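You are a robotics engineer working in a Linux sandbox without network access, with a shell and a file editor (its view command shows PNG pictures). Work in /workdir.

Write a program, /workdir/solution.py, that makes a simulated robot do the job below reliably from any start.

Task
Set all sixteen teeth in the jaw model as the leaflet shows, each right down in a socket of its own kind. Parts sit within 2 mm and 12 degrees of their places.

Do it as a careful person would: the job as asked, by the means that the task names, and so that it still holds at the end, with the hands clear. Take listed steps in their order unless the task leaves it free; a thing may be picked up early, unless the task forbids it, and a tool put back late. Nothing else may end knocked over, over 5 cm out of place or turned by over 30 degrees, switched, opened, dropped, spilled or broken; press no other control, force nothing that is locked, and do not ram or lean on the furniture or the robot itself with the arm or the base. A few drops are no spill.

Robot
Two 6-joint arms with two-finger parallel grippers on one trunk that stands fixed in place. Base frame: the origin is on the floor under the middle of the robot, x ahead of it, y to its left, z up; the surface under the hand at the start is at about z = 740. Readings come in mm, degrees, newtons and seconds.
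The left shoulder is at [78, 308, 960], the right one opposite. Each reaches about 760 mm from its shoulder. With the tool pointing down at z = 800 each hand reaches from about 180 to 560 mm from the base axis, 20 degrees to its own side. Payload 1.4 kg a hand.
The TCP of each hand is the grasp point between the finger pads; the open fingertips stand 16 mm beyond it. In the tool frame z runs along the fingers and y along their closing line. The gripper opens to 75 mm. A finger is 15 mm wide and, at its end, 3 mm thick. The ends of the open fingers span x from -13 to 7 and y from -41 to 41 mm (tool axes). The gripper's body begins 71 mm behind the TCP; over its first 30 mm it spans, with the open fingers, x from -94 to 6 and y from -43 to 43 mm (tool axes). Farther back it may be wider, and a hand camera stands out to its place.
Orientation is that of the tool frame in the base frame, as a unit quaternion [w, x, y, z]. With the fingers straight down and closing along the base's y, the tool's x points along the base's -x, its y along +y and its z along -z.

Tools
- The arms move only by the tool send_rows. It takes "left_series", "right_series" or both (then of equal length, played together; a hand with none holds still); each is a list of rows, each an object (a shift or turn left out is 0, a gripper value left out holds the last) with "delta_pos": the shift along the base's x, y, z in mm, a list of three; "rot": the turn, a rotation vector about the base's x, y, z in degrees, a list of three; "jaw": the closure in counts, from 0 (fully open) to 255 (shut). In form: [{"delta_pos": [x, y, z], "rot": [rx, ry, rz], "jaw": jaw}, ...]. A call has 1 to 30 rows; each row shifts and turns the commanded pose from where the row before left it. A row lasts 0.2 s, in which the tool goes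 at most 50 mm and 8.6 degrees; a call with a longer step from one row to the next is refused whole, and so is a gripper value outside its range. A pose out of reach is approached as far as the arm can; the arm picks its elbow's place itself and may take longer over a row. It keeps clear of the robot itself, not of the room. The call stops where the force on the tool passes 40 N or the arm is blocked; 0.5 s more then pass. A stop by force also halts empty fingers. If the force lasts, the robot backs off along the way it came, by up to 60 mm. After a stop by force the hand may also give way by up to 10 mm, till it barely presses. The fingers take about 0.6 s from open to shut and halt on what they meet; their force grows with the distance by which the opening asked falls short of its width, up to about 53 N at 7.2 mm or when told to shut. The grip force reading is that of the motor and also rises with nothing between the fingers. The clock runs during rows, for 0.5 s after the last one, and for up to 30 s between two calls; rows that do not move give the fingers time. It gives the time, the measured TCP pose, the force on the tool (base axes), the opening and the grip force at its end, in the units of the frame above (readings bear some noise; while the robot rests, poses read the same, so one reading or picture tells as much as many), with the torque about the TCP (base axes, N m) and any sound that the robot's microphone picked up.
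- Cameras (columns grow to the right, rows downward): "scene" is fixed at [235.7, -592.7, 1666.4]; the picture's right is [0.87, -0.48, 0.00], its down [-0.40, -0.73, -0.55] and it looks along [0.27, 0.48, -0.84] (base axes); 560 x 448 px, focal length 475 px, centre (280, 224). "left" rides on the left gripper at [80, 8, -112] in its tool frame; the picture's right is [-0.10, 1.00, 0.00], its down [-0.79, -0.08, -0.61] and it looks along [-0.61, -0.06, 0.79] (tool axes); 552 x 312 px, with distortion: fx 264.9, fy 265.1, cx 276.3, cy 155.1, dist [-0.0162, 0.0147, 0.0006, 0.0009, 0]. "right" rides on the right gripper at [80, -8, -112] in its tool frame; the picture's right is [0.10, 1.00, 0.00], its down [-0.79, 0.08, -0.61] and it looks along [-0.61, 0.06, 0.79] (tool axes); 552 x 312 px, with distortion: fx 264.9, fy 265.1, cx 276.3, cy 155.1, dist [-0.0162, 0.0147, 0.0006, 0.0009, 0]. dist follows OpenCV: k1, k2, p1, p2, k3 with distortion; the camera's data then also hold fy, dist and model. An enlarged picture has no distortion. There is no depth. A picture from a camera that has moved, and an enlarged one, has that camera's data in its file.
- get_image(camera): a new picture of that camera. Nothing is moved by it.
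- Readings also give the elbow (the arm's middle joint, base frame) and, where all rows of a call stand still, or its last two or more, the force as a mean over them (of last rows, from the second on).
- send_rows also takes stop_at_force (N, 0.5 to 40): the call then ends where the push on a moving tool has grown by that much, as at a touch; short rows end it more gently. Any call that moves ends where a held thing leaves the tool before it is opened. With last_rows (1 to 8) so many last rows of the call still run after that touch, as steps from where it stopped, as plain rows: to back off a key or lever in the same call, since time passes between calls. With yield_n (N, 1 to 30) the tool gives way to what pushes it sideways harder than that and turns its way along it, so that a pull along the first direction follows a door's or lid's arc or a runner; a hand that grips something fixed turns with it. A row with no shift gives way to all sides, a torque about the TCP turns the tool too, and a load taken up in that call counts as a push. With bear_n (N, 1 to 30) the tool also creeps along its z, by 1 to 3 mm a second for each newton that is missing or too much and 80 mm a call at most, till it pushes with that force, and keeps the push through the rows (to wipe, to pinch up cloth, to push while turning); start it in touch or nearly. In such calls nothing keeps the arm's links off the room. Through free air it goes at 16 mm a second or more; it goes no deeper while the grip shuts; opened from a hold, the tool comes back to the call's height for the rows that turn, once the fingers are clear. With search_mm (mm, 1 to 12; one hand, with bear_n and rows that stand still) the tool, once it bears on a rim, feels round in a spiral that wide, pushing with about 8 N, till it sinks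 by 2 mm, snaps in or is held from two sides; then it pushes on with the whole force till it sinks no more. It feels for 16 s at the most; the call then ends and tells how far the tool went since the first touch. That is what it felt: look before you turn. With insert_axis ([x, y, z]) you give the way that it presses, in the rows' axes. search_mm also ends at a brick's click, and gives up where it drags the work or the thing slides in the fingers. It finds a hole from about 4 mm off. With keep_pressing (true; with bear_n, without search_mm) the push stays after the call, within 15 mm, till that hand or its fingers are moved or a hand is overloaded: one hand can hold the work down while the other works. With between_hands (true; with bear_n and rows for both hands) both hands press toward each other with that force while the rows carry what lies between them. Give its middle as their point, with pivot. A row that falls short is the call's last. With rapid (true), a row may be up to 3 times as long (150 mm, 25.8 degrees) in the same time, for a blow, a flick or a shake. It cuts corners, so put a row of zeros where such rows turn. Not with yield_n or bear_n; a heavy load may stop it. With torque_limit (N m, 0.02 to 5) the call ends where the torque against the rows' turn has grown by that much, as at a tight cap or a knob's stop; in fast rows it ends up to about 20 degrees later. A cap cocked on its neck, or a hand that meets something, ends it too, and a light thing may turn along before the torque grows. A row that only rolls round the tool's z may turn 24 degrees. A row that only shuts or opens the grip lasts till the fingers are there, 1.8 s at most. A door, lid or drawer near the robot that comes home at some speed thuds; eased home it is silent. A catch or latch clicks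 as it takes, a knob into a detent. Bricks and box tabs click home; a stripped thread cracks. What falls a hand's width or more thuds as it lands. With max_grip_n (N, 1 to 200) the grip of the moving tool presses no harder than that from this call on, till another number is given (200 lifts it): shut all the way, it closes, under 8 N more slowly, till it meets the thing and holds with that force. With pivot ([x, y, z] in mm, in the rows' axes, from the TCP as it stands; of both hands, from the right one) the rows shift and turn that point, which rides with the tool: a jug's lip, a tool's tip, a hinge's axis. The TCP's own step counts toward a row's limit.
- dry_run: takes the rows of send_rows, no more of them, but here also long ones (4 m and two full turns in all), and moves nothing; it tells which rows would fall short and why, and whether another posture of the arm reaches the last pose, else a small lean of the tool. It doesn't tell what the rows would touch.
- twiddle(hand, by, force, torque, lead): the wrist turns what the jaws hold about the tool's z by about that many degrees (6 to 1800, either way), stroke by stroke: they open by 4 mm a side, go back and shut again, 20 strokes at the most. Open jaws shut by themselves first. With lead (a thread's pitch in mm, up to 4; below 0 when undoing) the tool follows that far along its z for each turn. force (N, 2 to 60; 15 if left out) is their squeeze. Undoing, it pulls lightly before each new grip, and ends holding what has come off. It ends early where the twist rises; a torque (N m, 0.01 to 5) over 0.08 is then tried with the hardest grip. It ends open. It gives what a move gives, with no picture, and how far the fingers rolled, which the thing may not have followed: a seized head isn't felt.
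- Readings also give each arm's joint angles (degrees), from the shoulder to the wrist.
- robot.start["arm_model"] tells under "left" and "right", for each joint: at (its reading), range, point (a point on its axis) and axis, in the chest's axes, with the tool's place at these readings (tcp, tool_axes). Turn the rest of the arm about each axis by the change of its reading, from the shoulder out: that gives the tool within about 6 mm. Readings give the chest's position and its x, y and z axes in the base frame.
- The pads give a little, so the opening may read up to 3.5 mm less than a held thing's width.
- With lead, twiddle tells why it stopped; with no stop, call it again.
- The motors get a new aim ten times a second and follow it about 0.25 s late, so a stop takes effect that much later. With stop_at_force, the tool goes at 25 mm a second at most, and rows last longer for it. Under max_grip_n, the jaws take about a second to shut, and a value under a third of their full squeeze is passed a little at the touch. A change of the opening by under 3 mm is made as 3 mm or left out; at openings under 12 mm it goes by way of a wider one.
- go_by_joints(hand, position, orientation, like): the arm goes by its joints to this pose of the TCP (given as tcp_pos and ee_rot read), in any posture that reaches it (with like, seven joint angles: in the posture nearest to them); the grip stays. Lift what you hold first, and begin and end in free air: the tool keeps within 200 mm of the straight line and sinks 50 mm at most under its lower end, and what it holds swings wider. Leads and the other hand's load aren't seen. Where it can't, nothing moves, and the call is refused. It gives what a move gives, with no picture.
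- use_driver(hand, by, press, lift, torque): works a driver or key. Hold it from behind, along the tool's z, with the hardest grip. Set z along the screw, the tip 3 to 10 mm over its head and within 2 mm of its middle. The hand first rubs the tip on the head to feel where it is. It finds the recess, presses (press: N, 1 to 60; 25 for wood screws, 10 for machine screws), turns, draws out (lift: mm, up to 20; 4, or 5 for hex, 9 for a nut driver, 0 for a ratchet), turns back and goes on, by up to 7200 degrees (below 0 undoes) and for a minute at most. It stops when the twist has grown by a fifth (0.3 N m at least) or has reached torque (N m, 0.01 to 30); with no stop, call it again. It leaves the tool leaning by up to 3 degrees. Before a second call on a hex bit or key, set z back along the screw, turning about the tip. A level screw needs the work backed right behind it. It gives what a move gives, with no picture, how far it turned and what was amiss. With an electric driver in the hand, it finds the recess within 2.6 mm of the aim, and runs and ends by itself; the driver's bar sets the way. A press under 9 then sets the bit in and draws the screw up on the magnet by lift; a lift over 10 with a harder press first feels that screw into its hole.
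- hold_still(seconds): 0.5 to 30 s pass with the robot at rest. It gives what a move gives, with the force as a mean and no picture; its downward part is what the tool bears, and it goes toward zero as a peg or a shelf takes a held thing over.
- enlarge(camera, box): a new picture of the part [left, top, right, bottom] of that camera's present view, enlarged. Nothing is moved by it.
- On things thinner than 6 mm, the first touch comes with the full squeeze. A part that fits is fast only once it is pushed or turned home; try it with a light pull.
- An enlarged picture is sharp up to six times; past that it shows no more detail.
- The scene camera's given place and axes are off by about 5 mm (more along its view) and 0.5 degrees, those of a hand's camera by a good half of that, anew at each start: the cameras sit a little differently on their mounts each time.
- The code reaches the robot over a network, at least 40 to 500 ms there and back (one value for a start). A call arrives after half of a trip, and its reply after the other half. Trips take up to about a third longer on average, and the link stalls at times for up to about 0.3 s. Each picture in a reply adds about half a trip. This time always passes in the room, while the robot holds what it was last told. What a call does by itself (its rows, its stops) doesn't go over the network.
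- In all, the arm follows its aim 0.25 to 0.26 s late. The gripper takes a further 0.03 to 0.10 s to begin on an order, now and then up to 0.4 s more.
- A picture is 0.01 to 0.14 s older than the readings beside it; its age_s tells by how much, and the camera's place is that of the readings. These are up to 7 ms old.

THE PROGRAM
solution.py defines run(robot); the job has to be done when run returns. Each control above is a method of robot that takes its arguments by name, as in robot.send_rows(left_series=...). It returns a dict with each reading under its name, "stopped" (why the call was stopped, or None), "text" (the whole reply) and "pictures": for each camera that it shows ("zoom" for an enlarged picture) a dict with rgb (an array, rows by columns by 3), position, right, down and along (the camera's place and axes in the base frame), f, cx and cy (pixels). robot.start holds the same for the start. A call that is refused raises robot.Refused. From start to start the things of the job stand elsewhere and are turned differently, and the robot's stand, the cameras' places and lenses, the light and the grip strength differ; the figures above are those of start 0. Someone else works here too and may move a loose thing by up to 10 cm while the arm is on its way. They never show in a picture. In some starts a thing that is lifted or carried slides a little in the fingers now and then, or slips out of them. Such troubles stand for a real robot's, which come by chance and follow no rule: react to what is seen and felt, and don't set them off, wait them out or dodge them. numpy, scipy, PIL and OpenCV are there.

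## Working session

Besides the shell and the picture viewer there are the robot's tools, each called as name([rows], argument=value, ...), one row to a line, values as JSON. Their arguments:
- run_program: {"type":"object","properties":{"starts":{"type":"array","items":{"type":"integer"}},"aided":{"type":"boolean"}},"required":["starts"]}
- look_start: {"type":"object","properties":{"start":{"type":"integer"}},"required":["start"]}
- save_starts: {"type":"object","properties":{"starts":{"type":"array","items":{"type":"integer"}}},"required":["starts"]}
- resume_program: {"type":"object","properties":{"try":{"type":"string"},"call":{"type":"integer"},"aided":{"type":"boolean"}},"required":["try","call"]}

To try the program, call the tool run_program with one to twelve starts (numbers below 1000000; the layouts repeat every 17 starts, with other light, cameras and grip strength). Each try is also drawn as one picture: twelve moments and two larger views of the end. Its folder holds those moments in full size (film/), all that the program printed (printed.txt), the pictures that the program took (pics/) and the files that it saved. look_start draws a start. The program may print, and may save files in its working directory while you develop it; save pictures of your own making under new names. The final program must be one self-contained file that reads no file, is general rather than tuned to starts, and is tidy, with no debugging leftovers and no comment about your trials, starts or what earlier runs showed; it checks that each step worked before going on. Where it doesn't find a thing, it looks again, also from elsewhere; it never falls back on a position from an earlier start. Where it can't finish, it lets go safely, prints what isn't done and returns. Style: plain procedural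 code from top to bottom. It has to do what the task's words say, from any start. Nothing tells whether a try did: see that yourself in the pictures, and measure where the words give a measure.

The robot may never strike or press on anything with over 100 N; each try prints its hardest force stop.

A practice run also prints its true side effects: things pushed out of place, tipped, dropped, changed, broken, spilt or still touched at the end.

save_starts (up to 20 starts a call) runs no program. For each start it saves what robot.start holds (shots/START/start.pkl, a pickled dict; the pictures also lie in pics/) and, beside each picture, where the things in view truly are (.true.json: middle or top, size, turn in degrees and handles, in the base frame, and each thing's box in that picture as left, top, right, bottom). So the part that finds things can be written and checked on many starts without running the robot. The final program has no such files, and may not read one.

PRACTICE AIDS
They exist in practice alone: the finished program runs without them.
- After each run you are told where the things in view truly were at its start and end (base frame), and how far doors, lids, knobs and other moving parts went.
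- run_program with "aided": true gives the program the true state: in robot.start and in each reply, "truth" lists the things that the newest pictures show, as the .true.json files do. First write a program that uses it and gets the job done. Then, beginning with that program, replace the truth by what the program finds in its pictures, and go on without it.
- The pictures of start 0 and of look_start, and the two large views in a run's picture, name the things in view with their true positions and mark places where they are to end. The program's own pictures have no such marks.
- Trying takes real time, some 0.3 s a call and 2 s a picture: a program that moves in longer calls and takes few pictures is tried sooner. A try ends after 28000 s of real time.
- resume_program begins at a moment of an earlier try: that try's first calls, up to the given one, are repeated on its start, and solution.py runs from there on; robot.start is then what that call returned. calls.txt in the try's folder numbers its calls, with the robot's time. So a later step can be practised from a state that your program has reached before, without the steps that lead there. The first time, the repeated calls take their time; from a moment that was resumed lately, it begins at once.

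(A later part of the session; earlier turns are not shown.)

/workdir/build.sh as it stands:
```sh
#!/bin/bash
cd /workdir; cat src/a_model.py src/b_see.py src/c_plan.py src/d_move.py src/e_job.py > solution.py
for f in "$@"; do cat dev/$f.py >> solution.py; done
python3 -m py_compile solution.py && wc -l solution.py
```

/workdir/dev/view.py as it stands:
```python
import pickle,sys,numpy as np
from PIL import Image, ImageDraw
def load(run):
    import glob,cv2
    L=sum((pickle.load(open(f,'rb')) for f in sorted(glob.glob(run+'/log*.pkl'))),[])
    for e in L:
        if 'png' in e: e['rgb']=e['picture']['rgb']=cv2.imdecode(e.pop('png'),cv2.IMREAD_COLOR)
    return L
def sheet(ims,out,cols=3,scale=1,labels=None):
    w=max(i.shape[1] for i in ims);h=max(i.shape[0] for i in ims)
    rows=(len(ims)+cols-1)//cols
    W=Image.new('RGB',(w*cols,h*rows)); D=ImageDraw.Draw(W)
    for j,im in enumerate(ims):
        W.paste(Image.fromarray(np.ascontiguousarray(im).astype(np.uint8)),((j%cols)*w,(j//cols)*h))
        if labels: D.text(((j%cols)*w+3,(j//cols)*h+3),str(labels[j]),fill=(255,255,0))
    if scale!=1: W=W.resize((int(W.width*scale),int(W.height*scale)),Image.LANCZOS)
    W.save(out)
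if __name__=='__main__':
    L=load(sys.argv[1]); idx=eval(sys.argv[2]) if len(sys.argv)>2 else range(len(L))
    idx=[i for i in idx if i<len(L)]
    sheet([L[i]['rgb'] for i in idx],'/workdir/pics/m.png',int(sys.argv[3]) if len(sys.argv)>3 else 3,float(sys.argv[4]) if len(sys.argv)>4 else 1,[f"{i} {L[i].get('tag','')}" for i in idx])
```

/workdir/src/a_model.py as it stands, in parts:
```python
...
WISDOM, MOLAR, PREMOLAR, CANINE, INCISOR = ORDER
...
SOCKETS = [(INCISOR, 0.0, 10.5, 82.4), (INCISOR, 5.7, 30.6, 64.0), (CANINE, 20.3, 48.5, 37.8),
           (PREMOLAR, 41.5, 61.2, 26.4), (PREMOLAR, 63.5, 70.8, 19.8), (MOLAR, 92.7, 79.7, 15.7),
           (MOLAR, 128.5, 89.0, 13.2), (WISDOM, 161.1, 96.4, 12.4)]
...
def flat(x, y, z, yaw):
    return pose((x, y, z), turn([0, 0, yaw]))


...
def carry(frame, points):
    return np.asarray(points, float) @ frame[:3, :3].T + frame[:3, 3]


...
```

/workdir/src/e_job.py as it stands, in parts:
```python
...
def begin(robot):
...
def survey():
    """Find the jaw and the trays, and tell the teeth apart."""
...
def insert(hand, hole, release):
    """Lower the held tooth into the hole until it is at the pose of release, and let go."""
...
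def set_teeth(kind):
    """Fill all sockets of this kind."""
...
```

run_program(starts=[3400,3402,3404,3406,3408,3410,3412,3414,3415,3416])

```text
start 3400: the program ran to its end; ended at 827 s after 484 calls; force stops 0; side effects: none; picture: runs/024_start3400/film.png
truly, at the start (base frame, mm): incisor tooth middle [396.0, -395.0, 776.0], turned -74.0 degrees; incisor tooth middle [567.0, 264.0, 776.0], turned -91.0 degrees; incisor tooth middle [632.0, 204.0, 776.0], turned -91.0 degrees; incisor tooth middle [443.0, -321.0, 776.0], turned -74.0 degrees; canine tooth middle [635.0, 320.0, 778.0], turned -91.0 degrees; canine tooth middle [413.0, -451.0, 778.0], turned -74.0 degrees; premolar tooth middle [566.0, 206.0, 774.0], turned -91.0 degrees; premolar tooth middle [363.0, -284.0, 774.0], turned -74.0 degrees; premolar tooth middle [460.0, -376.0, 774.0], turned -74.0 degrees; premolar tooth middle [630.0, 146.0, 774.0], turned -91.0 degrees; molar tooth middle [569.0, 322.0, 773.0], turned -91.0 degrees; molar tooth middle [476.0, -432.0, 773.0], turned -74.0 degrees; molar tooth middle [380.0, -339.0, 773.0], turned -74.0 degrees; molar tooth middle [633.0, 262.0, 773.0], turned -91.0 degrees; wisdom tooth middle [427.0, -265.0, 772.0], turned -74.0 degrees; wisdom tooth middle [564.0, 148.0, 772.0], turned -91.0 degrees
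truly, at the end (base frame, mm): incisor tooth middle [504.0, -74.0, 802.0], turned 90.0 degrees; incisor tooth middle [507.0, -94.0, 802.0], turned -72.0 degrees; incisor tooth middle [506.0, -53.0, 802.0], turned -106.0 degrees; incisor tooth middle [515.0, -34.0, 802.0], turned 57.0 degrees; canine tooth middle [532.0, -18.0, 804.0], turned -149.0 degrees; canine tooth middle [519.0, -114.0, 804.0], turned -45.0 degrees; premolar tooth middle [577.0, -1.0, 800.0], turned 12.0 degrees; premolar tooth middle [554.0, -8.0, 800.0], turned 19.0 degrees; premolar tooth middle [559.0, -141.0, 800.0], turned -27.0 degrees; premolar tooth middle [538.0, -129.0, 800.0], turned -33.0 degrees; molar tooth middle [644.0, 8.0, 799.0], turned -174.0 degrees; molar tooth middle [621.0, -168.0, 799.0], turned -21.0 degrees; molar tooth middle [587.0, -154.0, 799.0], turned -23.0 degrees; molar tooth middle [607.0, 4.0, 799.0], turned -172.0 degrees; wisdom tooth middle [653.0, -179.0, 798.0], turned -20.0 degrees; wisdom tooth middle [677.0, 11.0, 798.0], turned 4.0 degrees
All sixteen teeth are set.

start 3402: the program ran to its end; ended at 786 s after 450 calls; force stops 0; side effects: none; picture: runs/024_start3402/film.png
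truly, at the start (base frame, mm): incisor tooth middle [474.0, -309.0, 776.0], turned -80.0 degrees; incisor tooth middle [503.0, 351.0, 776.0], turned -79.0 degrees; incisor tooth middle [579.0, 306.0, 776.0], turned -79.0 degrees; incisor tooth middle [528.0, -240.0, 776.0], turned -80.0 degrees; canine tooth middle [557.0, 420.0, 778.0], turned -79.0 degrees; canine tooth middle [484.0, -366.0, 778.0], turned -80.0 degrees; premolar tooth middle [514.0, 294.0, 774.0], turned -79.0 degrees; premolar tooth middle [453.0, -195.0, 774.0], turned -80.0 degrees; premolar tooth middle [539.0, -297.0, 774.0], turned -80.0 degrees; premolar tooth middle [589.0, 249.0, 774.0], turned -79.0 degrees; molar tooth middle [492.0, 408.0, 773.0], turned -79.0 degrees; molar tooth middle [549.0, -354.0, 773.0], turned -80.0 degrees; molar tooth middle [463.0, -252.0, 773.0], turned -80.0 degrees; molar tooth middle [568.0, 363.0, 773.0], turned -79.0 degrees; wisdom tooth middle [518.0, -183.0, 772.0], turned -80.0 degrees; wisdom tooth middle [525.0, 237.0, 772.0], turned -79.0 degrees
truly, at the end (base frame, mm): incisor tooth middle [520.0, 41.0, 802.0], turned 86.0 degrees; incisor tooth middle [528.0, 1.0, 802.0], turned -61.0 degrees; incisor tooth middle [521.0, 20.0, 802.0], turned -79.0 degrees; incisor tooth middle [524.0, 61.0, 802.0], turned 68.0 degrees; canine tooth middle [543.0, -16.0, 804.0], turned 145.0 degrees; canine tooth middle [537.0, 80.0, 804.0], turned 42.0 degrees; premolar tooth middle [557.0, 94.0, 800.0], turned 30.0 degrees; premolar tooth middle [565.0, -28.0, 800.0], turned 157.0 degrees; premolar tooth middle [588.0, -36.0, 800.0], turned -16.0 degrees; premolar tooth middle [579.0, 105.0, 800.0], turned 23.0 degrees; molar tooth middle [643.0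, 127.0, 799.0], turned -163.0 degrees; molar tooth middle [654.0, -50.0, 799.0], turned -11.0 degrees; molar tooth middle [618.0, -43.0, 799.0], turned -11.0 degrees; molar tooth middle [608.0, 116.0, 799.0], turned 19.0 degrees; wisdom tooth middle [687.0, -55.0, 798.0], turned -8.0 degrees; wisdom tooth middle [675.0, 137.0, 798.0], turned 15.0 degrees
All sixteen teeth are set.

start 3404: the program ran to its end; ended at 915 s after 470 calls; force stops 0; side effects: none; picture: runs/024_start3404/film.png
truly, at the start (base frame, mm): incisor tooth middle [497.0, -406.0, 776.0], turned -85.0 degrees; incisor tooth middle [477.0, 252.0, 776.0], turned -92.0 degrees; incisor tooth middle [541.0, 192.0, 776.0], turned -92.0 degrees; incisor tooth middle [558.0, -342.0, 776.0], turned -85.0 degrees; canine tooth middle [544.0, 308.0, 778.0], turned -92.0 degrees; canine tooth middle [503.0, -464.0, 778.0], turned -85.0 degrees; premolar tooth middle [475.0, 194.0, 774.0], turned -92.0 degrees; premolar tooth middle [487.0, -291.0, 774.0], turned -85.0 degrees; premolar tooth middle [563.0, -400.0, 774.0], turned -85.0 degrees; premolar tooth middle [539.0, 134.0, 774.0], turned -92.0 degrees; molar tooth middle [478.0, 310.0, 773.0], turned -92.0 degrees; molar tooth middle [568.0, -458.0, 773.0], turned -85.0 degrees; molar tooth middle [492.0, -348.0, 773.0], turned -85.0 degrees; molar tooth middle [543.0, 250.0, 773.0], turned -92.0 degrees; wisdom tooth middle [553.0, -285.0, 772.0], turned -85.0 degrees; wisdom tooth middle [473.0, 136.0, 772.0], turned -92.0 degrees
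truly, at the end (base frame, mm): incisor tooth middle [500.0, -48.0, 802.0], turned 76.0 degrees; incisor tooth middle [501.0, -90.0, 802.0], turned -71.0 degrees; incisor tooth middle [497.0, -69.0, 802.0], turned -89.0 degrees; incisor tooth middle [508.0, -29.0, 802.0], turned 58.0 degrees; canine tooth middle [514.0, -109.0, 804.0], turned 136.0 degrees; canine tooth middle [524.0, -13.0, 804.0], turned 32.0 degrees; premolar tooth middle [546.0, -3.0, 800.0], turned 20.0 degrees; premolar tooth middle [533.0, -124.0, 800.0], turned -33.0 degrees; premolar tooth middle [554.0, -136.0, 800.0], turned -26.0 degrees; premolar tooth middle [569.0, 5.0, 800.0], turned 14.0 degrees; molar tooth middle [599.0, 11.0, 799.0], turned -170.0 degrees; molar tooth middle [617.0, -161.0, 799.0], turned -16.0 degrees; molar tooth middle [582.0, -148.0, 799.0], turned -22.0 degrees; molar tooth middle [636.0, 16.0, 799.0], turned 7.0 degrees; wisdom tooth middle [649.0, -172.0, 798.0], turned -17.0 degrees; wisdom tooth middle [669.0, 20.0, 798.0], turned 7.0 degrees
wisdom tooth: the fingers did not close on the tooth
All sixteen teeth are set.

start 3406: the program ran to its end; ended at 798 s after 454 calls; force stops 0; side effects: none; picture: runs/024_start3406/film.png
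truly, at the start (base frame, mm): incisor tooth middle [485.0, -255.0, 776.0], turned -90.0 degrees; incisor tooth middle [436.0, 394.0, 776.0], turned -113.0 degrees; incisor tooth middle [473.0, 314.0, 776.0], turned -113.0 degrees; incisor tooth middle [551.0, -197.0, 776.0], turned -90.0 degrees; canine tooth middle [520.0, 421.0, 778.0], turned -113.0 degrees; canine tooth middle [485.0, -313.0, 778.0], turned -90.0 degrees; premolar tooth middle [413.0, 341.0, 774.0], turned -113.0 degrees; premolar tooth middle [485.0, -139.0, 774.0], turned -90.0 degrees; premolar tooth middle [551.0, -255.0, 774.0], turned -90.0 degrees; premolar tooth middle [450.0, 261.0, 774.0], turned -113.0 degrees; molar tooth middle [459.0, 447.0, 773.0], turned -113.0 degrees; molar tooth middle [551.0, -313.0, 773.0], turned -90.0 degrees; molar tooth middle [485.0, -197.0, 773.0], turned -90.0 degrees; molar tooth middle [497.0, 367.0, 773.0], turned -113.0 degrees; wisdom tooth middle [551.0, -139.0, 772.0], turned -90.0 degrees; wisdom tooth middle [390.0, 287.0, 772.0], turned -113.0 degrees
truly, at the end (base frame, mm): incisor tooth middle [509.0, 90.0, 802.0], turned -110.0 degrees; incisor tooth middle [507.0, 48.0, 802.0], turned 102.0 degrees; incisor tooth middle [514.0, 29.0, 802.0], turned 118.0 degrees; incisor tooth middle [505.0, 69.0, 802.0], turned -92.0 degrees; canine tooth middle [530.0, 12.0, 804.0], turned 147.0 degrees; canine tooth middle [522.0, 108.0, 804.0], turned 43.0 degrees; premolar tooth middle [542.0, 123.0, 800.0], turned -149.0 degrees; premolar tooth middle [575.0, -6.0, 800.0], turned 165.0 degrees; premolar tooth middle [552.0, 1.0, 800.0], turned 159.0 degrees; premolar tooth middle [563.0, 134.0, 800.0], turned -155.0 degrees; molar tooth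 middle [592.0, 145.0, 799.0], turned -160.0 degrees; molar tooth middle [605.0, -13.0, 799.0], turned -11.0 degrees; molar tooth middle [641.0, -19.0, 799.0], turned 171.0 degrees; molar tooth middle [626.0, 158.0, 799.0], turned -162.0 degrees; wisdom tooth middle [675.0, -24.0, 798.0], turned 172.0 degrees; wisdom tooth middle [658.0, 168.0, 798.0], turned -164.0 degrees
All sixteen teeth are set.

start 3408: the program ran to its end; ended at 811 s after 434 calls; force stops 0; side effects: none; picture: runs/024_start3408/film.png
truly, at the start (base frame, mm): incisor tooth middle [323.0, -346.0, 776.0], turned -101.0 degrees; incisor tooth middle [458.0, 281.0, 776.0], turned -102.0 degrees; incisor tooth middle [510.0, 210.0, 776.0], turned -102.0 degrees; incisor tooth middle [398.0, -301.0, 776.0], turned -101.0 degrees; canine tooth middle [534.0, 324.0, 778.0], turned -102.0 degrees; canine tooth middle [312.0, -403.0, 778.0], turned -101.0 degrees; premolar tooth middle [445.0, 224.0, 774.0], turned -102.0 degrees; premolar tooth middle [344.0, -232.0, 774.0], turned -101.0 degrees; premolar tooth middle [388.0, -358.0, 774.0], turned -101.0 degrees; premolar tooth middle [498.0, 153.0, 774.0], turned -102.0 degrees; molar tooth middle [470.0, 337.0, 773.0], turned -102.0 degrees; molar tooth middle [377.0, -415.0, 773.0], turned -101.0 degrees; molar tooth middle [334.0, -289.0, 773.0], turned -101.0 degrees; molar tooth middle [522.0, 267.0, 773.0], turned -102.0 degrees; wisdom tooth middle [409.0, -244.0, 772.0], turned -101.0 degrees; wisdom tooth middle [433.0, 167.0, 772.0], turned -102.0 degrees
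truly, at the end (base frame, mm): incisor tooth middle [496.0, -31.0, 802.0], turned -125.0 degrees; incisor tooth middle [484.0, -71.0, 802.0], turned 88.0 degrees; incisor tooth middle [487.0, -92.0, 802.0], turned 106.0 degrees; incisor tooth middle [488.0, -50.0, 802.0], turned -106.0 degrees; canine tooth middle [498.0, -111.0, 804.0], turned 133.0 degrees; canine tooth middle [514.0, -16.0, 804.0], turned -152.0 degrees; premolar tooth middle [537.0, -7.0, 800.0], turned -163.0 degrees; premolar tooth middle [517.0, -128.0, 800.0], turned 144.0 degrees; premolar tooth middle [537.0, -141.0, 800.0], turned -29.0 degrees; premolar tooth middle [560.0, -1.0, 800.0], turned 11.0 degrees; molar tooth middle [627.0, 6.0, 799.0], turned -175.0 degrees; molar tooth middle [598.0, -169.0, 799.0], turned -22.0 degrees; molar tooth middle [565.0, -154.0, 799.0], turned -25.0 degrees; molar tooth middle [590.0, 3.0, 799.0], turned -174.0 degrees; wisdom tooth middle [660.0, 9.0, 798.0], turned 3.0 degrees; wisdom tooth middle [629.0, -182.0, 798.0], turned 158.0 degrees
All sixteen teeth are set.

start 3410: the program ran to its end; ended at 800 s after 447 calls; force stops 0; side effects: none; picture: runs/024_start3410/film.png
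truly, at the start (base frame, mm): incisor tooth middle [467.0, -342.0, 776.0], turned -122.0 degrees; incisor tooth middle [524.0, 291.0, 776.0], turned -85.0 degrees; incisor tooth middle [595.0, 239.0, 776.0], turned -85.0 degrees; incisor tooth middle [554.0, -328.0, 776.0], turned -122.0 degrees; canine tooth middle [585.0, 355.0, 778.0], turned -85.0 degrees; canine tooth middle [437.0, -391.0, 778.0], turned -122.0 degrees; premolar tooth middle [529.0, 234.0, 774.0], turned -85.0 degrees; premolar tooth middle [529.0, -243.0, 774.0], turned -122.0 degrees; premolar tooth middle [523.0, -377.0, 774.0], turned -122.0 degrees; premolar tooth middle [600.0, 181.0, 774.0], turned -85.0 degrees; molar tooth middle [520.0, 349.0, 773.0], turned -85.0 degrees; molar tooth middle [492.0, -426.0, 773.0], turned -122.0 degrees; molar tooth middle [498.0, -293.0, 773.0], turned -122.0 degrees; molar tooth middle [590.0, 297.0, 773.0], turned -85.0 degrees; wisdom tooth middle [585.0, -279.0, 772.0], turned -122.0 degrees; wisdom tooth middle [534.0, 176.0, 772.0], turned -85.0 degrees
truly, at the end (base frame, mm): incisor tooth middle [510.0, -38.0, 802.0], turned -104.0 degrees; incisor tooth middle [512.0, -80.0, 802.0], turned -71.0 degrees; incisor tooth middle [508.0, -59.0, 802.0], turned -88.0 degrees; incisor tooth middle [519.0, -19.0, 802.0], turned -122.0 degrees; canine tooth middle [535.0, -3.0, 804.0], turned -149.0 degrees; canine tooth middle [524.0, -99.0, 804.0], turned 136.0 degrees; premolar tooth middle [557.0, 7.0, 800.0], turned 20.0 degrees; premolar tooth middle [544.0, -114.0, 800.0], turned 148.0 degrees; premolar tooth middle [565.0, -126.0, 800.0], turned 154.0 degrees; premolar tooth middle [580.0, 14.0, 800.0], turned 14.0 degrees; molar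 tooth middle [610.0, 20.0, 799.0], turned -171.0 degrees; molar tooth middle [628.0, -151.0, 799.0], turned 161.0 degrees; molar tooth middle [593.0, -138.0, 799.0], turned 158.0 degrees; molar tooth middle [647.0, 26.0, 799.0], turned 6.0 degrees; wisdom tooth middle [659.0, -162.0, 798.0], turned 161.0 degrees; wisdom tooth middle [680.0, 29.0, 798.0], turned 4.0 degrees
All sixteen teeth are set.

start 3412: the program ran to its end; ended at 878 s after 506 calls; force stops 0; side effects: none; picture: runs/024_start3412/film.png
truly, at the start (base frame, mm): incisor tooth middle [430.0, -304.0, 776.0], turned -105.0 degrees; incisor tooth middle [514.0, 291.0, 776.0], turned -94.0 degrees; incisor tooth middle [576.0, 228.0, 776.0], turned -94.0 degrees; incisor tooth middle [508.0, -265.0, 776.0], turned -105.0 degrees; canine tooth middle [584.0, 344.0, 778.0], turned -94.0 degrees; canine tooth middle [415.0, -360.0, 778.0], turned -105.0 degrees; premolar tooth middle [510.0, 233.0, 774.0], turned -94.0 degrees; premolar tooth middle [459.0, -192.0, 774.0], turned -105.0 degrees; premolar tooth middle [494.0, -321.0, 774.0], turned -105.0 degrees; premolar tooth middle [572.0, 171.0, 774.0], turned -94.0 degrees; molar tooth middle [519.0, 349.0, 773.0], turned -94.0 degrees; molar tooth middle [479.0, -377.0, 773.0], turned -105.0 degrees; molar tooth middle [445.0, -248.0, 773.0], turned -105.0 degrees; molar tooth middle [580.0, 286.0, 773.0], turned -94.0 degrees; wisdom tooth middle [523.0, -209.0, 772.0], turned -105.0 degrees; wisdom tooth middle [506.0, 175.0, 772.0], turned -94.0 degrees
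truly, at the end (base frame, mm): incisor tooth middle [493.0, 4.0, 802.0], turned -95.0 degrees; incisor tooth middle [499.0, -37.0, 802.0], turned 115.0 degrees; incisor tooth middle [493.0, -17.0, 802.0], turned -83.0 degrees; incisor tooth middle [499.0, 24.0, 802.0], turned -116.0 degrees; canine tooth middle [513.0, 41.0, 804.0], turned -143.0 degrees; canine tooth middle [513.0, -55.0, 804.0], turned 142.0 degrees; premolar tooth middle [557.0, 64.0, 800.0], turned 20.0 degrees; premolar tooth middle [534.0, -68.0, 800.0], turned 154.0 degrees; premolar tooth middle [556.0, -77.0, 800.0], turned 160.0 degrees; premolar tooth middle [535.0, 54.0, 800.0], turned 26.0 degrees; molar tooth middle [622.0, 81.0, 799.0], turned -167.0 degrees; molar tooth middle [585.0, -87.0, 799.0], turned 164.0 degrees; molar tooth middle [621.0, -96.0, 799.0], turned 167.0 degrees; molar tooth middle [586.0, 72.0, 799.0], turned -165.0 degrees; wisdom tooth middle [654.0, -104.0, 798.0], turned 167.0 degrees; wisdom tooth middle [655.0, 88.0, 798.0], turned 12.0 degrees
premolar: the tooth slipped from the fingers
All sixteen teeth are set.

start 3414: the program ran to its end; ended at 753 s after 463 calls; force stops 0; side effects: none; picture: runs/024_start3414/film.png
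truly, at the start (base frame, mm): incisor tooth middle [432.0, -387.0, 776.0], turned -124.0 degrees; incisor tooth middle [548.0, 217.0, 776.0], turned -83.0 degrees; incisor tooth middle [620.0, 167.0, 776.0], turned -83.0 degrees; incisor tooth middle [519.0, -376.0, 776.0], turned -124.0 degrees; canine tooth middle [607.0, 282.0, 778.0], turned -83.0 degrees; canine tooth middle [399.0, -435.0, 778.0], turned -124.0 degrees; premolar tooth middle [555.0, 160.0, 774.0], turned -83.0 degrees; premolar tooth middle [497.0, -291.0, 774.0], turned -124.0 degrees; premolar tooth middle [486.0, -424.0, 774.0], turned -124.0 degrees; premolar tooth middle [627.0, 110.0, 774.0], turned -83.0 degrees; molar tooth middle [541.0, 275.0, 773.0], turned -83.0 degrees; molar tooth middle [454.0, -472.0, 773.0], turned -124.0 degrees; molar tooth middle [464.0, -339.0, 773.0], turned -124.0 degrees; molar tooth middle [613.0, 225.0, 773.0], turned -83.0 degrees; wisdom tooth middle [551.0, -328.0, 772.0], turned -124.0 degrees; wisdom tooth middle [561.0, 102.0, 772.0], turned -83.0 degrees
truly, at the end (base frame, mm): incisor tooth middle [497.0, -69.0, 802.0], turned -110.0 degrees; incisor tooth middle [495.0, -110.0, 802.0], turned -77.0 degrees; incisor tooth middle [493.0, -89.0, 802.0], turned -95.0 degrees; incisor tooth middle [507.0, -50.0, 802.0], turned -128.0 degrees; canine tooth middle [505.0, -131.0, 804.0], turned -50.0 degrees; canine tooth middle [525.0, -36.0, 804.0], turned -154.0 degrees; premolar tooth middle [572.0, -23.0, 800.0], turned 8.0 degrees; premolar tooth middle [542.0, -162.0, 800.0], turned 148.0 degrees; premolar tooth middle [523.0, -147.0, 800.0], turned 142.0 degrees; premolar tooth middle [548.0, -28.0, 800.0], turned 14.0 degrees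; molar tooth middle [639.0, -19.0, 799.0], turned 1.0 degrees; molar tooth middle [602.0, -193.0, 799.0], turned 156.0 degrees; molar tooth middle [570.0, -176.0, 799.0], turned 152.0 degrees; molar tooth middle [602.0, -21.0, 799.0], turned 3.0 degrees; wisdom tooth middle [673.0, -19.0, 798.0], turned -179.0 degrees; wisdom tooth middle [633.0, -206.0, 798.0], turned -25.0 degrees
All sixteen teeth are set.

start 3415: the program ran to its end; ended at 698 s after 436 calls; force stops 0; side effects: none; picture: runs/024_start3415/film.png
truly, at the start (base frame, mm): incisor tooth middle [536.0, -325.0, 776.0], turned -103.0 degrees; incisor tooth middle [507.0, 329.0, 776.0], turned -103.0 degrees; incisor tooth middle [558.0, 258.0, 776.0], turned -103.0 degrees; incisor tooth middle [614.0, -283.0, 776.0], turned -103.0 degrees; canine tooth middle [584.0, 371.0, 778.0], turned -103.0 degrees; canine tooth middle [523.0, -381.0, 778.0], turned -103.0 degrees; premolar tooth middle [494.0, 273.0, 774.0], turned -103.0 degrees; premolar tooth middle [563.0, -212.0, 774.0], turned -103.0 degrees; premolar tooth middle [601.0, -340.0, 774.0], turned -103.0 degrees; premolar tooth middle [546.0, 202.0, 774.0], turned -103.0 degrees; molar tooth middle [520.0, 386.0, 773.0], turned -103.0 degrees; molar tooth middle [588.0, -396.0, 773.0], turned -103.0 degrees; molar tooth middle [550.0, -268.0, 773.0], turned -103.0 degrees; molar tooth middle [571.0, 315.0, 773.0], turned -103.0 degrees; wisdom tooth middle [627.0, -227.0, 772.0], turned -103.0 degrees; wisdom tooth middle [481.0, 216.0, 772.0], turned -103.0 degrees
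truly, at the end (base frame, mm): incisor tooth middle [506.0, 29.0, 802.0], turned -118.0 degrees; incisor tooth middle [503.0, -32.0, 802.0], turned 113.0 degrees; incisor tooth middle [498.0, -11.0, 802.0], turned 95.0 degrees; incisor tooth middle [499.0, 10.0, 802.0], turned -100.0 degrees; canine tooth middle [521.0, 47.0, 804.0], turned -144.0 degrees; canine tooth middle [517.0, -50.0, 804.0], turned 140.0 degrees; premolar tooth middle [565.0, 67.0, 800.0], turned -162.0 degrees; premolar tooth middle [560.0, -74.0, 800.0], turned 158.0 degrees; premolar tooth middle [538.0, -63.0, 800.0], turned 151.0 degrees; premolar tooth middle [543.0, 59.0, 800.0], turned -156.0 degrees; molar tooth middle [595.0, 75.0, 799.0], turned -167.0 degrees; molar tooth middle [589.0, -84.0, 799.0], turned 162.0 degrees; molar tooth middle [624.0, -95.0, 799.0], turned 165.0 degrees; molar tooth middle [631.0, 83.0, 799.0], turned -169.0 degrees; wisdom tooth middle [656.0, -103.0, 798.0], turned 168.0 degrees; wisdom tooth middle [664.0, 88.0, 798.0], turned -169.0 degrees
All sixteen teeth are set.

start 3416: the program ran to its end; ended at 754 s after 437 calls; force stops 0; side effects: none; picture: runs/024_start3416/film.png
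truly, at the start (base frame, mm): incisor tooth middle [382.0, -367.0, 776.0], turned -120.0 degrees; incisor tooth middle [510.0, 288.0, 776.0], turned -127.0 degrees; incisor tooth middle [528.0, 202.0, 776.0], turned -127.0 degrees; incisor tooth middle [469.0, -349.0, 776.0], turned -120.0 degrees; canine tooth middle [598.0, 294.0, 778.0], turned -127.0 degrees; canine tooth middle [354.0, -417.0, 778.0], turned -120.0 degrees; premolar tooth middle [475.0, 242.0, 774.0], turned -127.0 degrees; premolar tooth middle [440.0, -266.0, 774.0], turned -120.0 degrees; premolar tooth middle [440.0, -400.0, 774.0], turned -120.0 degrees; premolar tooth middle [493.0, 156.0, 774.0], turned -127.0 degrees; molar tooth middle [546.0, 334.0, 773.0], turned -127.0 degrees; molar tooth middle [411.0, -450.0, 773.0], turned -120.0 degrees; molar tooth middle [411.0, -316.0, 773.0], turned -120.0 degrees; molar tooth middle [563.0, 248.0, 773.0], turned -127.0 degrees; wisdom tooth middle [498.0, -299.0, 772.0], turned -120.0 degrees; wisdom tooth middle [440.0, 196.0, 772.0], turned -127.0 degrees
truly, at the end (base frame, mm): incisor tooth middle [502.0, -52.0, 802.0], turned -104.0 degrees; incisor tooth middle [503.0, -94.0, 802.0], turned 109.0 degrees; incisor tooth middle [500.0, -74.0, 802.0], turned 92.0 degrees; incisor tooth middle [510.0, -33.0, 802.0], turned -121.0 degrees; canine tooth middle [516.0, -113.0, 804.0], turned 135.0 degrees; canine tooth middle [526.0, -17.0, 804.0], turned 32.0 degrees; premolar tooth middle [549.0, -7.0, 800.0], turned -160.0 degrees; premolar tooth middle [536.0, -128.0, 800.0], turned 148.0 degrees; premolar tooth middle [556.0, -140.0, 800.0], turned 154.0 degrees; premolar tooth middle [572.0, 1.0, 800.0], turned -166.0 degrees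; molar tooth middle [602.0, 6.0, 799.0], turned -171.0 degrees; molar tooth middle [619.0, -165.0, 799.0], turned 161.0 degrees; molar tooth middle [584.0, -152.0, 799.0], turned 158.0 degrees; molar tooth middle [639.0, 12.0, 799.0], turned -174.0 degrees; wisdom tooth middle [651.0, -176.0, 798.0], turned 161.0 degrees; wisdom tooth middle [672.0, 15.0, 798.0], turned -173.0 degrees
All sixteen teeth are set.
```

```bash
cd /workdir; ls runs/024_start3404 runs/024_start3404/film; ls runs/024_start3404/pics | head -5; ls runs/024_start3404/pics | wc -l; cat runs/024_start3404/printed.txt; sed -n 44,100p runs/024_start3404/calls.txt | cut -c1-150
```

```text
runs/024_start3404:
calls.txt
film
film.png
pics
printed.txt
solution.py

runs/024_start3404/film:
00_0s.png
01_32s.png
02_62s.png
03_107s.png
04_151s.png
05_221s.png
06_278s.png
07_386s.png
08_539s.png
09_703s.png
10_782s.png
11_915s.png
000_left.json
000_left.png
000_right.json
000_right.png
000_scene.json
250
wisdom tooth: the fingers did not close on the tooth
All sixteen teeth are set.
44 95.2 s send_rows
45 96.4 s send_rows
46 97.4 s send_rows
47 99.0 s send_rows
48 101.0 s send_rows
49 101.3 s enlarge
50 106.6 s send_rows
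51 106.9 s enlarge
52 110.0 s send_rows
53 110.3 s enlarge
54 111.6 s send_rows
55 112.6 s send_rows
56 114.7 s send_rows
57 115.7 s send_rows
58 116.9 s send_rows
59 118.9 s send_rows
60 119.2 s enlarge
61 120.8 s send_rows
62 126.3 s send_rows
63 126.6 s enlarge
64 129.6 s send_rows
65 129.9 s enlarge
66 131.2 s send_rows
67 132.3 s send_rows
68 133.4 s send_rows
69 134.4 s send_rows
70 135.4 s send_rows
71 136.4 s send_rows
72 138.8 s send_rows
73 140.0 s send_rows
74 142.4 s send_rows
75 149.3 s send_rows
76 151.5 s send_rows
77 157.9 s send_rows
78 158.2 s enlarge
79 162.7 s send_rows
80 163.0 s enlarge
81 168.2 s send_rows
82 168.5 s enlarge
83 172.0 s send_rows
84 172.3 s enlarge
85 176.9 s send_rows
86 183.8 s send_rows
87 185.0 s send_rows
88 185.3 s enlarge
89 187.7 s send_rows
90 188.0 s enlarge
91 189.2 s send_rows
92 190.4 s send_rows
93 192.1 s send_rows
94 194.1 s send_rows
95 194.4 s enlarge
96 201.5 s send_rows
97 202.9 s send_rows
98 203.2 s enlarge
99 207.0 s send_rows
100 207.3 s enlarge
```

View /workdir/runs/024_start3404/film.png

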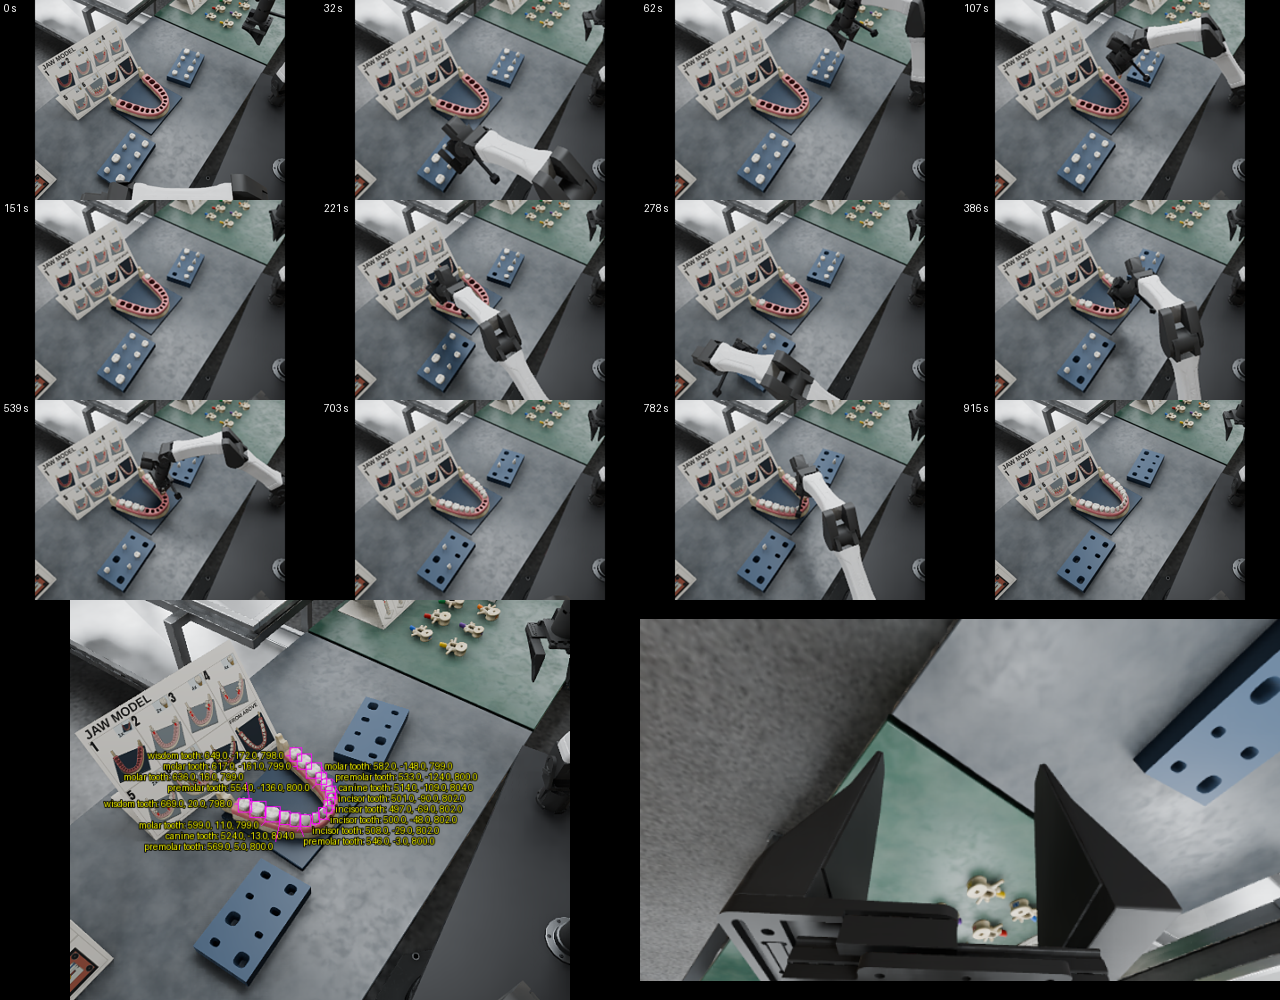

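```bash
cd /workdir && cat > dev/chk.py <<'E'
import numpy as np,sys
from scipy.optimize import least_squares, linear_sum_assignment
exec(open('/workdir/src/a_model.py').read())
K=[INCISOR]*4+[CANINE]*2+[PREMOLAR]*4+[MOLAR]*4+[WISDOM]*2
S=[(k,x,s*y,s*a) for s in (1,-1) for k,x,y,a in SOCKETS]; P=np.array([s[1:] for s in S])
for line in sys.stdin:
    n,*v=line.split(); T=np.array(v,float).reshape(16,3)
    d=T[14:,:2].mean(0)-T[:4,:2].mean(0); p=np.array([*T[:4,:2].mean(0),np.degrees(np.arctan2(d[1],d[0]))])
    at=lambda p: carry(flat(p[0],p[1],0,p[2]),P*[1,1,0])[:,:2]
    j=linear_sum_assignment(np.linalg.norm(T[:,None,:2]-at(p),axis=2))[1]
    p=least_squares(lambda p:(at(p)[j]-T[:,:2]).ravel(),p).x
    print(n,'kinds',all(S[b][0]==k for b,k in zip(j,K)),'max mm %.1f'%np.linalg.norm(at(p)[j]-T[:,:2],axis=1).max(),'max deg %.1f'%abs((T[:,2]-P[j,2]-p[2]+90)%180-90).max())
E
python3 dev/chk.py <<'E'
3400 504 -74 90 507 -94 -72 506 -53 -106 515 -34 57 532 -18 -149 519 -114 -45 577 -1 12 554 -8 19 559 -141 -27 538 -129 -33 644 8 -174 621 -168 -21 587 -154 -23 607 4 -172 653 -179 -20 677 11 4
3402 520 41 86 528 1 -61 521 20 -79 524 61 68 543 -16 145 537 80 42 557 94 30 565 -28 157 588 -36 -16 579 105 23 643 127 -163 654 -50 -11 618 -43 -11 608 116 19 687 -55 -8 675 137 15
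3404 500 -48 76 501 -90 -71 497 -69 -89 508 -29 58 514 -109 136 524 -13 32 546 -3 20 533 -124 -33 554 -136 -26 569 5 14 599 11 -170 617 -161 -16 582 -148 -22 636 16 7 649 -172 -17 669 20 7
3406 509 90 -110 507 48 102 514 29 118 505 69 -92 530 12 147 522 108 43 542 123 -149 575 -6 165 552 1 159 563 134 -155 592 145 -160 605 -13 -11 641 -19 171 626 158 -162 675 -24 172 658 168 -164
3408 496 -31 -125 484 -71 88 487 -92 106 488 -50 -106 498 -111 133 514 -16 -152 537 -7 -163 517 -128 144 537 -141 -29 560 -1 11 627 6 -175 598 -169 -22 565 -154 -25 590 3 -174 660 9 3 629 -182 158
3410 510 -38 -104 512 -80 -71 508 -59 -88 519 -19 -122 535 -3 -149 524 -99 136 557 7 20 544 -114 148 565 -126 154 580 14 14 610 20 -171 628 -151 161 593 -138 158 647 26 6 659 -162 161 680 29 4
3412 493 4 -95 499 -37 115 493 -17 -83 499 24 -116 513 41 -143 513 -55 142 557 64 20 534 -68 154 556 -77 160 535 54 26 622 81 -167 585 -87 164 621 -96 167 586 72 -165 654 -104 167 655 88 12
3414 497 -69 -110 495 -110 -77 493 -89 -95 507 -50 -128 505 -131 -50 525 -36 -154 572 -23 8 542 -162 148 523 -147 142 548 -28 14 639 -19 1 602 -193 156 570 -176 152 602 -21 3 673 -19 -179 633 -206 -25
3415 506 29 -118 503 -32 113 498 -11 95 499 10 -100 521 47 -144 517 -50 140 565 67 -162 560 -74 158 538 -63 151 543 59 -156 595 75 -167 589 -84 162 624 -95 165 631 83 -169 656 -103 168 664 88 -169
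3416 502 -52 -104 503 -94 109 500 -74 92 510 -33 -121 516 -113 135 526 -17 32 549 -7 -160 536 -128 148 556 -140 154 572 1 -166 602 6 -171 619 -165 161 584 -152 158 639 12 -174 651 -176 161 672 15 -173
E
ls runs/024_start3404/pics/*.png | sed -n 20,36p | xargs -n1 basename | tr '\n' ' '; awk '/enlarge|get_image/{n++; if($1>=63&&$1<=95) printf "%s:%d ",$1,n}' runs/024_start3404/calls.txt
```

```text
3400 kinds True max mm 0.7 max deg 1.0
3402 kinds True max mm 0.8 max deg 1.4
3404 kinds True max mm 0.7 max deg 3.3
3406 kinds True max mm 0.9 max deg 2.8
3408 kinds True max mm 0.7 max deg 1.1
3410 kinds True max mm 0.7 max deg 2.2
3412 kinds True max mm 1.0 max deg 3.0
3414 kinds True max mm 0.9 max deg 1.2
3415 kinds True max mm 1.1 max deg 2.7
3416 kinds True max mm 0.8 max deg 1.3
047_zoom.png 049_zoom.png 054_zoom.png 056_zoom.png 063_zoom.png 066_zoom.png 068_zoom.png 077_zoom.png 081_zoom.png 083_zoom.png 099_zoom.png 102_zoom.png 104_zoom.png 107_zoom.png 112_zoom.png 114_zoom.png 120_zoom.png 63:25 65:26 78:27 80:28 82:29 84:30 88:31 90:32 95:33 
```

```bash
cd /workdir && python3 - <<'E'
import sys,glob,cv2; sys.path.insert(0,'dev')
from view import sheet
f=sorted(glob.glob('runs/024_start3404/pics/*.png'))[3:]
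idx=[24,25,26,28,31,32]
sheet([cv2.imread(f[i])[:,:,::-1].copy() for i in idx],'pics/m.png',3,0.8,[f[i][-12:] for i in idx])
E
```

```text
(no output)
```

View /workdir/pics/m.png

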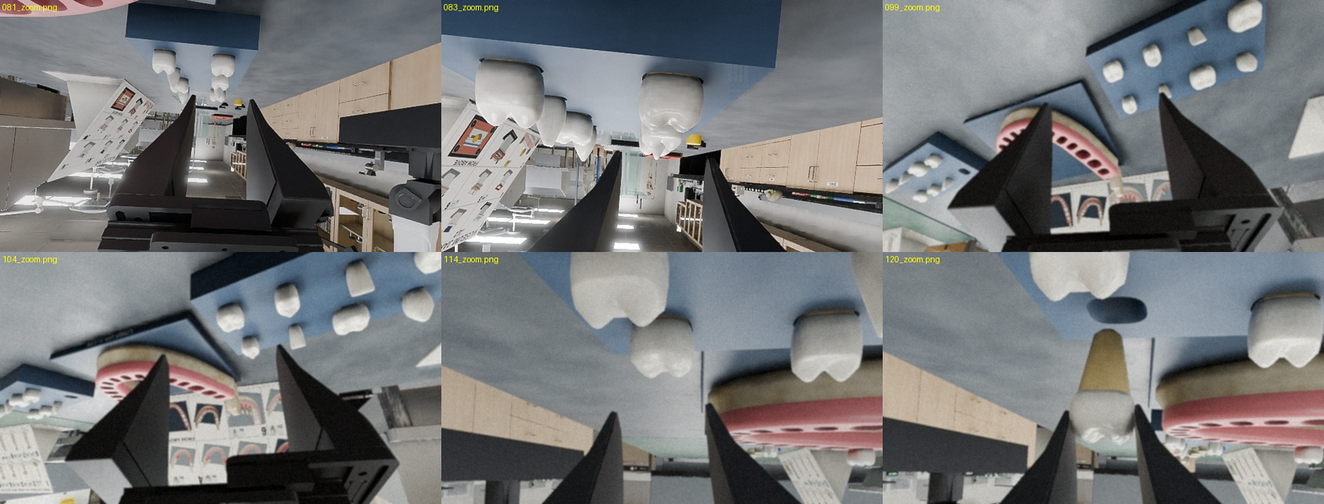

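```bash
cd /workdir && cat > dev/e10.py <<'E'

def experiment(robot):
    begin(robot); survey(); set_teeth(WISDOM)
E
./build.sh hooks e10
```

```text
1562 solution.py
```

run_program(starts=[3404])

```text
start 3404: the program ran to its end; ended at 158 s after 83 calls; force stops 0; side effects: none; picture: runs/025_start3404/film.png
truly, at the start (base frame, mm): incisor tooth middle [497.0, -406.0, 776.0], turned -85.0 degrees; incisor tooth middle [477.0, 252.0, 776.0], turned -92.0 degrees; incisor tooth middle [541.0, 192.0, 776.0], turned -92.0 degrees; incisor tooth middle [558.0, -342.0, 776.0], turned -85.0 degrees; canine tooth middle [544.0, 308.0, 778.0], turned -92.0 degrees; canine tooth middle [503.0, -464.0, 778.0], turned -85.0 degrees; premolar tooth middle [475.0, 194.0, 774.0], turned -92.0 degrees; premolar tooth middle [487.0, -291.0, 774.0], turned -85.0 degrees; premolar tooth middle [563.0, -400.0, 774.0], turned -85.0 degrees; premolar tooth middle [539.0, 134.0, 774.0], turned -92.0 degrees; molar tooth middle [478.0, 310.0, 773.0], turned -92.0 degrees; molar tooth middle [568.0, -458.0, 773.0], turned -85.0 degrees; molar tooth middle [492.0, -348.0, 773.0], turned -85.0 degrees; molar tooth middle [543.0, 250.0, 773.0], turned -92.0 degrees; wisdom tooth middle [553.0, -285.0, 772.0], turned -85.0 degrees; wisdom tooth middle [473.0, 136.0, 772.0], turned -92.0 degrees
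truly, at the end (base frame, mm): incisor tooth middle [477.0, 252.0, 776.0], turned -92.0 degrees; incisor tooth middle [541.0, 192.0, 776.0], turned -92.0 degrees; canine tooth middle [544.0, 308.0, 778.0], turned -92.0 degrees; canine tooth middle [503.0, -464.0, 778.0], turned -85.0 degrees; premolar tooth middle [475.0, 194.0, 774.0], turned -92.0 degrees; premolar tooth middle [563.0, -400.0, 774.0], turned -85.0 degrees; premolar tooth middle [539.0, 134.0, 774.0], turned -92.0 degrees; molar tooth middle [478.0, 310.0, 773.0], turned -92.0 degrees; molar tooth middle [568.0, -458.0, 773.0], turned -85.0 degrees; molar tooth middle [543.0, 250.0, 773.0], turned -92.0 degrees; wisdom tooth middle [669.0, 19.0, 798.0], turned -174.0 degrees; jaw model middle [600.0, -70.0, 785.0], turned -96.0 degrees; leaflet middle [876.0, -49.0, 873.0], turned -102.0 degrees; tooth holder middle [509.0, 222.0, 758.0], turned -92.0 degrees; yellow filler cap middle [410.0, 615.0, 748.0], turned -6.0 degrees; black thumb nut middle [388.0, 693.0, 747.0], turned -6.0 degrees
```

```bash
cd /workdir && ./build.sh && cmp solution.py dev/final_a.py; sed -n '/PLAN/,$p' runs/025_start3404/trace.txt | cut -c1-230 | head -70
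```

```text
1465 solution.py
  PLAN [0.7s call 38] 
PICK call 38 t 83.2 right tray 2#28:wis -> jaw#15:wis grip rot [  0. 144.   0.] open 37 cost 1.0 seat [ 552.08 -288.76  775.97] axis [0. 0. 1.] -> [ 651.5  -175.55  802.02]
   pic 19 refresh share 0.82/540 att  tray 2 moved [-0.53  1.38  0.77]
      steer [  4.29 -30.84 -31.54] -> [-1.69 -0.36 -3.44] rot [ 0.08  0.46 -0.07] F [0.3, 0.9, 0.7] gap 37.1 t 93.5
   pic 20 refresh share 0.82/696 att  tray 2 moved [0.65 0.01 0.37]
      steer [-1.56 -0.95 -5.09] -> [0.07 0.5  1.12] rot [ 0.16  0.23 -0.12] F [0.0, -0.6, 1.2] gap 37.1 t 95.1
      steer [  0.07   0.5  -21.88] -> [1.41 0.21 0.04] rot [ 0.17 -0.34  0.19] F [-7.6, -3.3, 0.3] gap 37.1 t 96.3
      steer [ 1.41  0.21 -0.96] -> [-0.7   0.35 -0.32] rot [0.14 0.17 0.17] F [1.3, 0.8, 0.7] gap 37.1 t 97.3
      steer [ 0.  0. 44.] -> [0.75 1.28 5.5 ] rot [ 0.04 -0.52  0.06] F [8.2, 2.0, -0.9] gap 25.9 t 100.9
   pic 21 see_held share 0.73/97 att  held moved [0.49 0.15 0.15] x [ 0.35  0.1   0.25  1.47 -1.91 -0.03]
  PLACE cost [2.03] at [0. 0. 4.] rot [0. 0. 8.] gap 25.9
   pic 22 refresh share 1.00/255 att  jaw moved [ 0.7   0.2  -0.11]
      steer [ 74.63 -11.09 -41.69] -> [ 0.1  -2.9  -4.47] rot [-0.17  0.8  -0.4 ] F [-1.2, -0.1, 0.3] gap 25.9 t 110.0
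   pic 23 refresh share 1.00/79 att  jaw moved [-0.37 -0.5   1.14]
   pic 23 see_held share 0.51/99 att  held moved [-0.15  0.01 -0.08] x [-0.12  0.01 -0.08 -0.18 -0.19 -0.08]
      steer [-0.46 -3.78 -9.23] -> [ 3.01  0.06 10.24] rot [ 0.46 -0.98  0.01] F [9.3, 2.6, 0.5] gap 25.9 t 111.8
      steer [ 3.01  0.06 10.24] -> [ 1.8  -0.22  3.99] rot [ 0.14 -0.48  0.  ] F [-8.1, -2.3, -0.8] gap 25.9 t 113.0
      steer [ 1.8  -0.22  3.99] -> [-1.47 -0.58 -4.33] rot [-0.15  0.28 -0.01] F [-2.8, -0.7, 0.0] gap 25.9 t 114.1
      steer [-1.47 -0.58 -4.33] -> [-0.23  0.12  0.27] rot [0.04 0.01 0.07] F [-1.9, -0.4, -0.6] gap 25.9 t 115.1
      steer [ -0.23   0.12 -29.73] -> [-0.38 -0.52 -4.92] rot [-0.17  0.34  0.01] F [-0.1, -0.1, -0.2] gap 25.9 t 117.1
      steer [-0.38 -0.52 -4.92] -> [-0.56 -0.35 -2.77] rot [-0.16  0.44 -0.01] F [-0.2, 1.1, 1.1] gap 25.9 t 118.1
      steer [ 0.  0. 42.] -> [-0.02  0.04  7.96] rot [ 0.09 -0.59 -0.07] F [1.3, 1.6, -0.8] gap 32.8 t 121.3
  INSERT [0.4s call 61] jaw#15:wis
   pic 24 refresh share 0.89/101 att  jaw moved [-0.46 -0.07  0.59]
  CHECK_SEAT [0.0s call 62] jaw#15:wis True
  PLAN [0.3s call 62] 
PICK call 62 t 121.3 right tray 1#19:wis -> jaw#7:wis grip rot [158.19  -0.   -85.89] open 37 cost 3.7 seat [473.92 134.18 775.95] axis [0. 0. 1.] -> [672.66  16.02 802.01]
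   pic 25 refresh share 0.68/392 att  tray 1 moved [0.68 1.89 1.92]
      steer [  3.04  91.76 -32.77] -> [ 0.97  0.14 -2.58] rot [ 0.07 -0.21  0.14] F [-0.2, -0.7, 0.7] gap 36.7 t 131.4
   pic 26 refresh share 0.68/540 att  tray 1 moved [-1.45 -0.51  2.16]
      steer [ 0.52  1.44 -2.7 ] -> [1.12 1.05 0.31] rot [ 0.39 -0.22 -0.09] F [-0.3, -1.8, 0.6] gap 36.7 t 132.9
      steer [1.12 1.05 0.31] -> [-0.81 -0.97 -0.3 ] rot [-0.37  0.26  0.04] F [0.3, 0.1, -0.2] gap 36.7 t 133.9
      steer [ -0.81  -0.97 -23.3 ] -> [0.23 0.37 1.07] rot [-0.15  0.11 -0.07] F [-4.9, -3.5, 1.3] gap 36.7 t 135.1
      steer [ 0.  0. 44.] -> [1.67 1.61 9.98] rot [ 0.56 -0.82  0.01] F [2.3, 1.0, -1.8] gap 25.9 t 138.8
   pic 27 see_held share 0.68/103 att  held moved [-0.37  0.32  0.54] x [-0.28  0.24  0.54  1.44  0.65 -0.02]
  PLACE cost [2.34] at [ 0.  0. 13.] rot [  0.  -0. 180.] gap 25.9
   pic 28 refresh share 0.83/223 att  jaw moved [-1.25 -2.41 -1.15]
      steer [106.03   8.41 -42.69] -> [-0.02 -1.25 -3.61] rot [-0.3   0.13  0.36] F [-1.7, -1.4, -0.1] gap 25.9 t 149.5
   pic 29 refresh share 1.00/62 att  jaw moved [-0.08 -0.17  1.03]
   pic 29 see_held share 0.50/103 att  held moved [-0.35  0.2   0.4 ] x [-0.25  0.19  0.47 -0.08  1.39 -0.02]
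      steer [ 0.01 -1.01 -8.45] -> [0.23 0.83 3.14] rot [-0.2  -0.08  0.09] F [-5.5, -3.5, 0.1] gap 25.9 t 151.1
      steer [0.23 0.83 3.14] -> [-0.44  0.48  0.88] rot [ 0.01 -0.07 -0.05] F [-1.7, -0.8, -0.6] gap 25.9 t 152.1
      steer [ -0.44   0.48 -20.12] -> [ 0.98  0.88 -1.95] rot [-0.02 -0.03 -0.17] F [0.7, -0.4, 0.2] gap 25.9 t 153.9
      steer [ 0.  0. 42.] -> [1.41 0.96 9.12] rot [ 0.42 -0.64  0.05] F [-3.3, -2.3, -1.4] gap 32.8 t 157.3
  INSERT [0.3s call 82] jaw#7:wis
   pic 30 refresh share 0.67/78 att  jaw moved [-0.84  0.59 -0.74]
  CHECK_SEAT [0.0s call 83] jaw#7:wis True
END 157.3 {'scene': [0.0, 0.0, 0.0, 0.0, 0.0, 0.0], 'tooth': [-0.2, 0.2, 0.5, -0.1, 1.4, -0.0], 'jaw': [500.2, -61.0, 802.1, -6.5], 'tray 1': [509.8, 219.9, 775.9, -92.0], 'tray 2': [525.7, -377.6, 776.0, -85.1], 'left joints': [-
SEATS [('inc', [501.4, -50.6, 802.1], 76), ('inc', [509.3, -31.3, 802.1], 57), ('can', [525.9, -15.2, 802.1], 31), ('pre', [548.4, -5.0, 802.1], 20), ('pre', [571.3, 2.1, 802.1], 13), ('mol', [601.4, 7.6, 802.1], 9), ('mol', [638.
```

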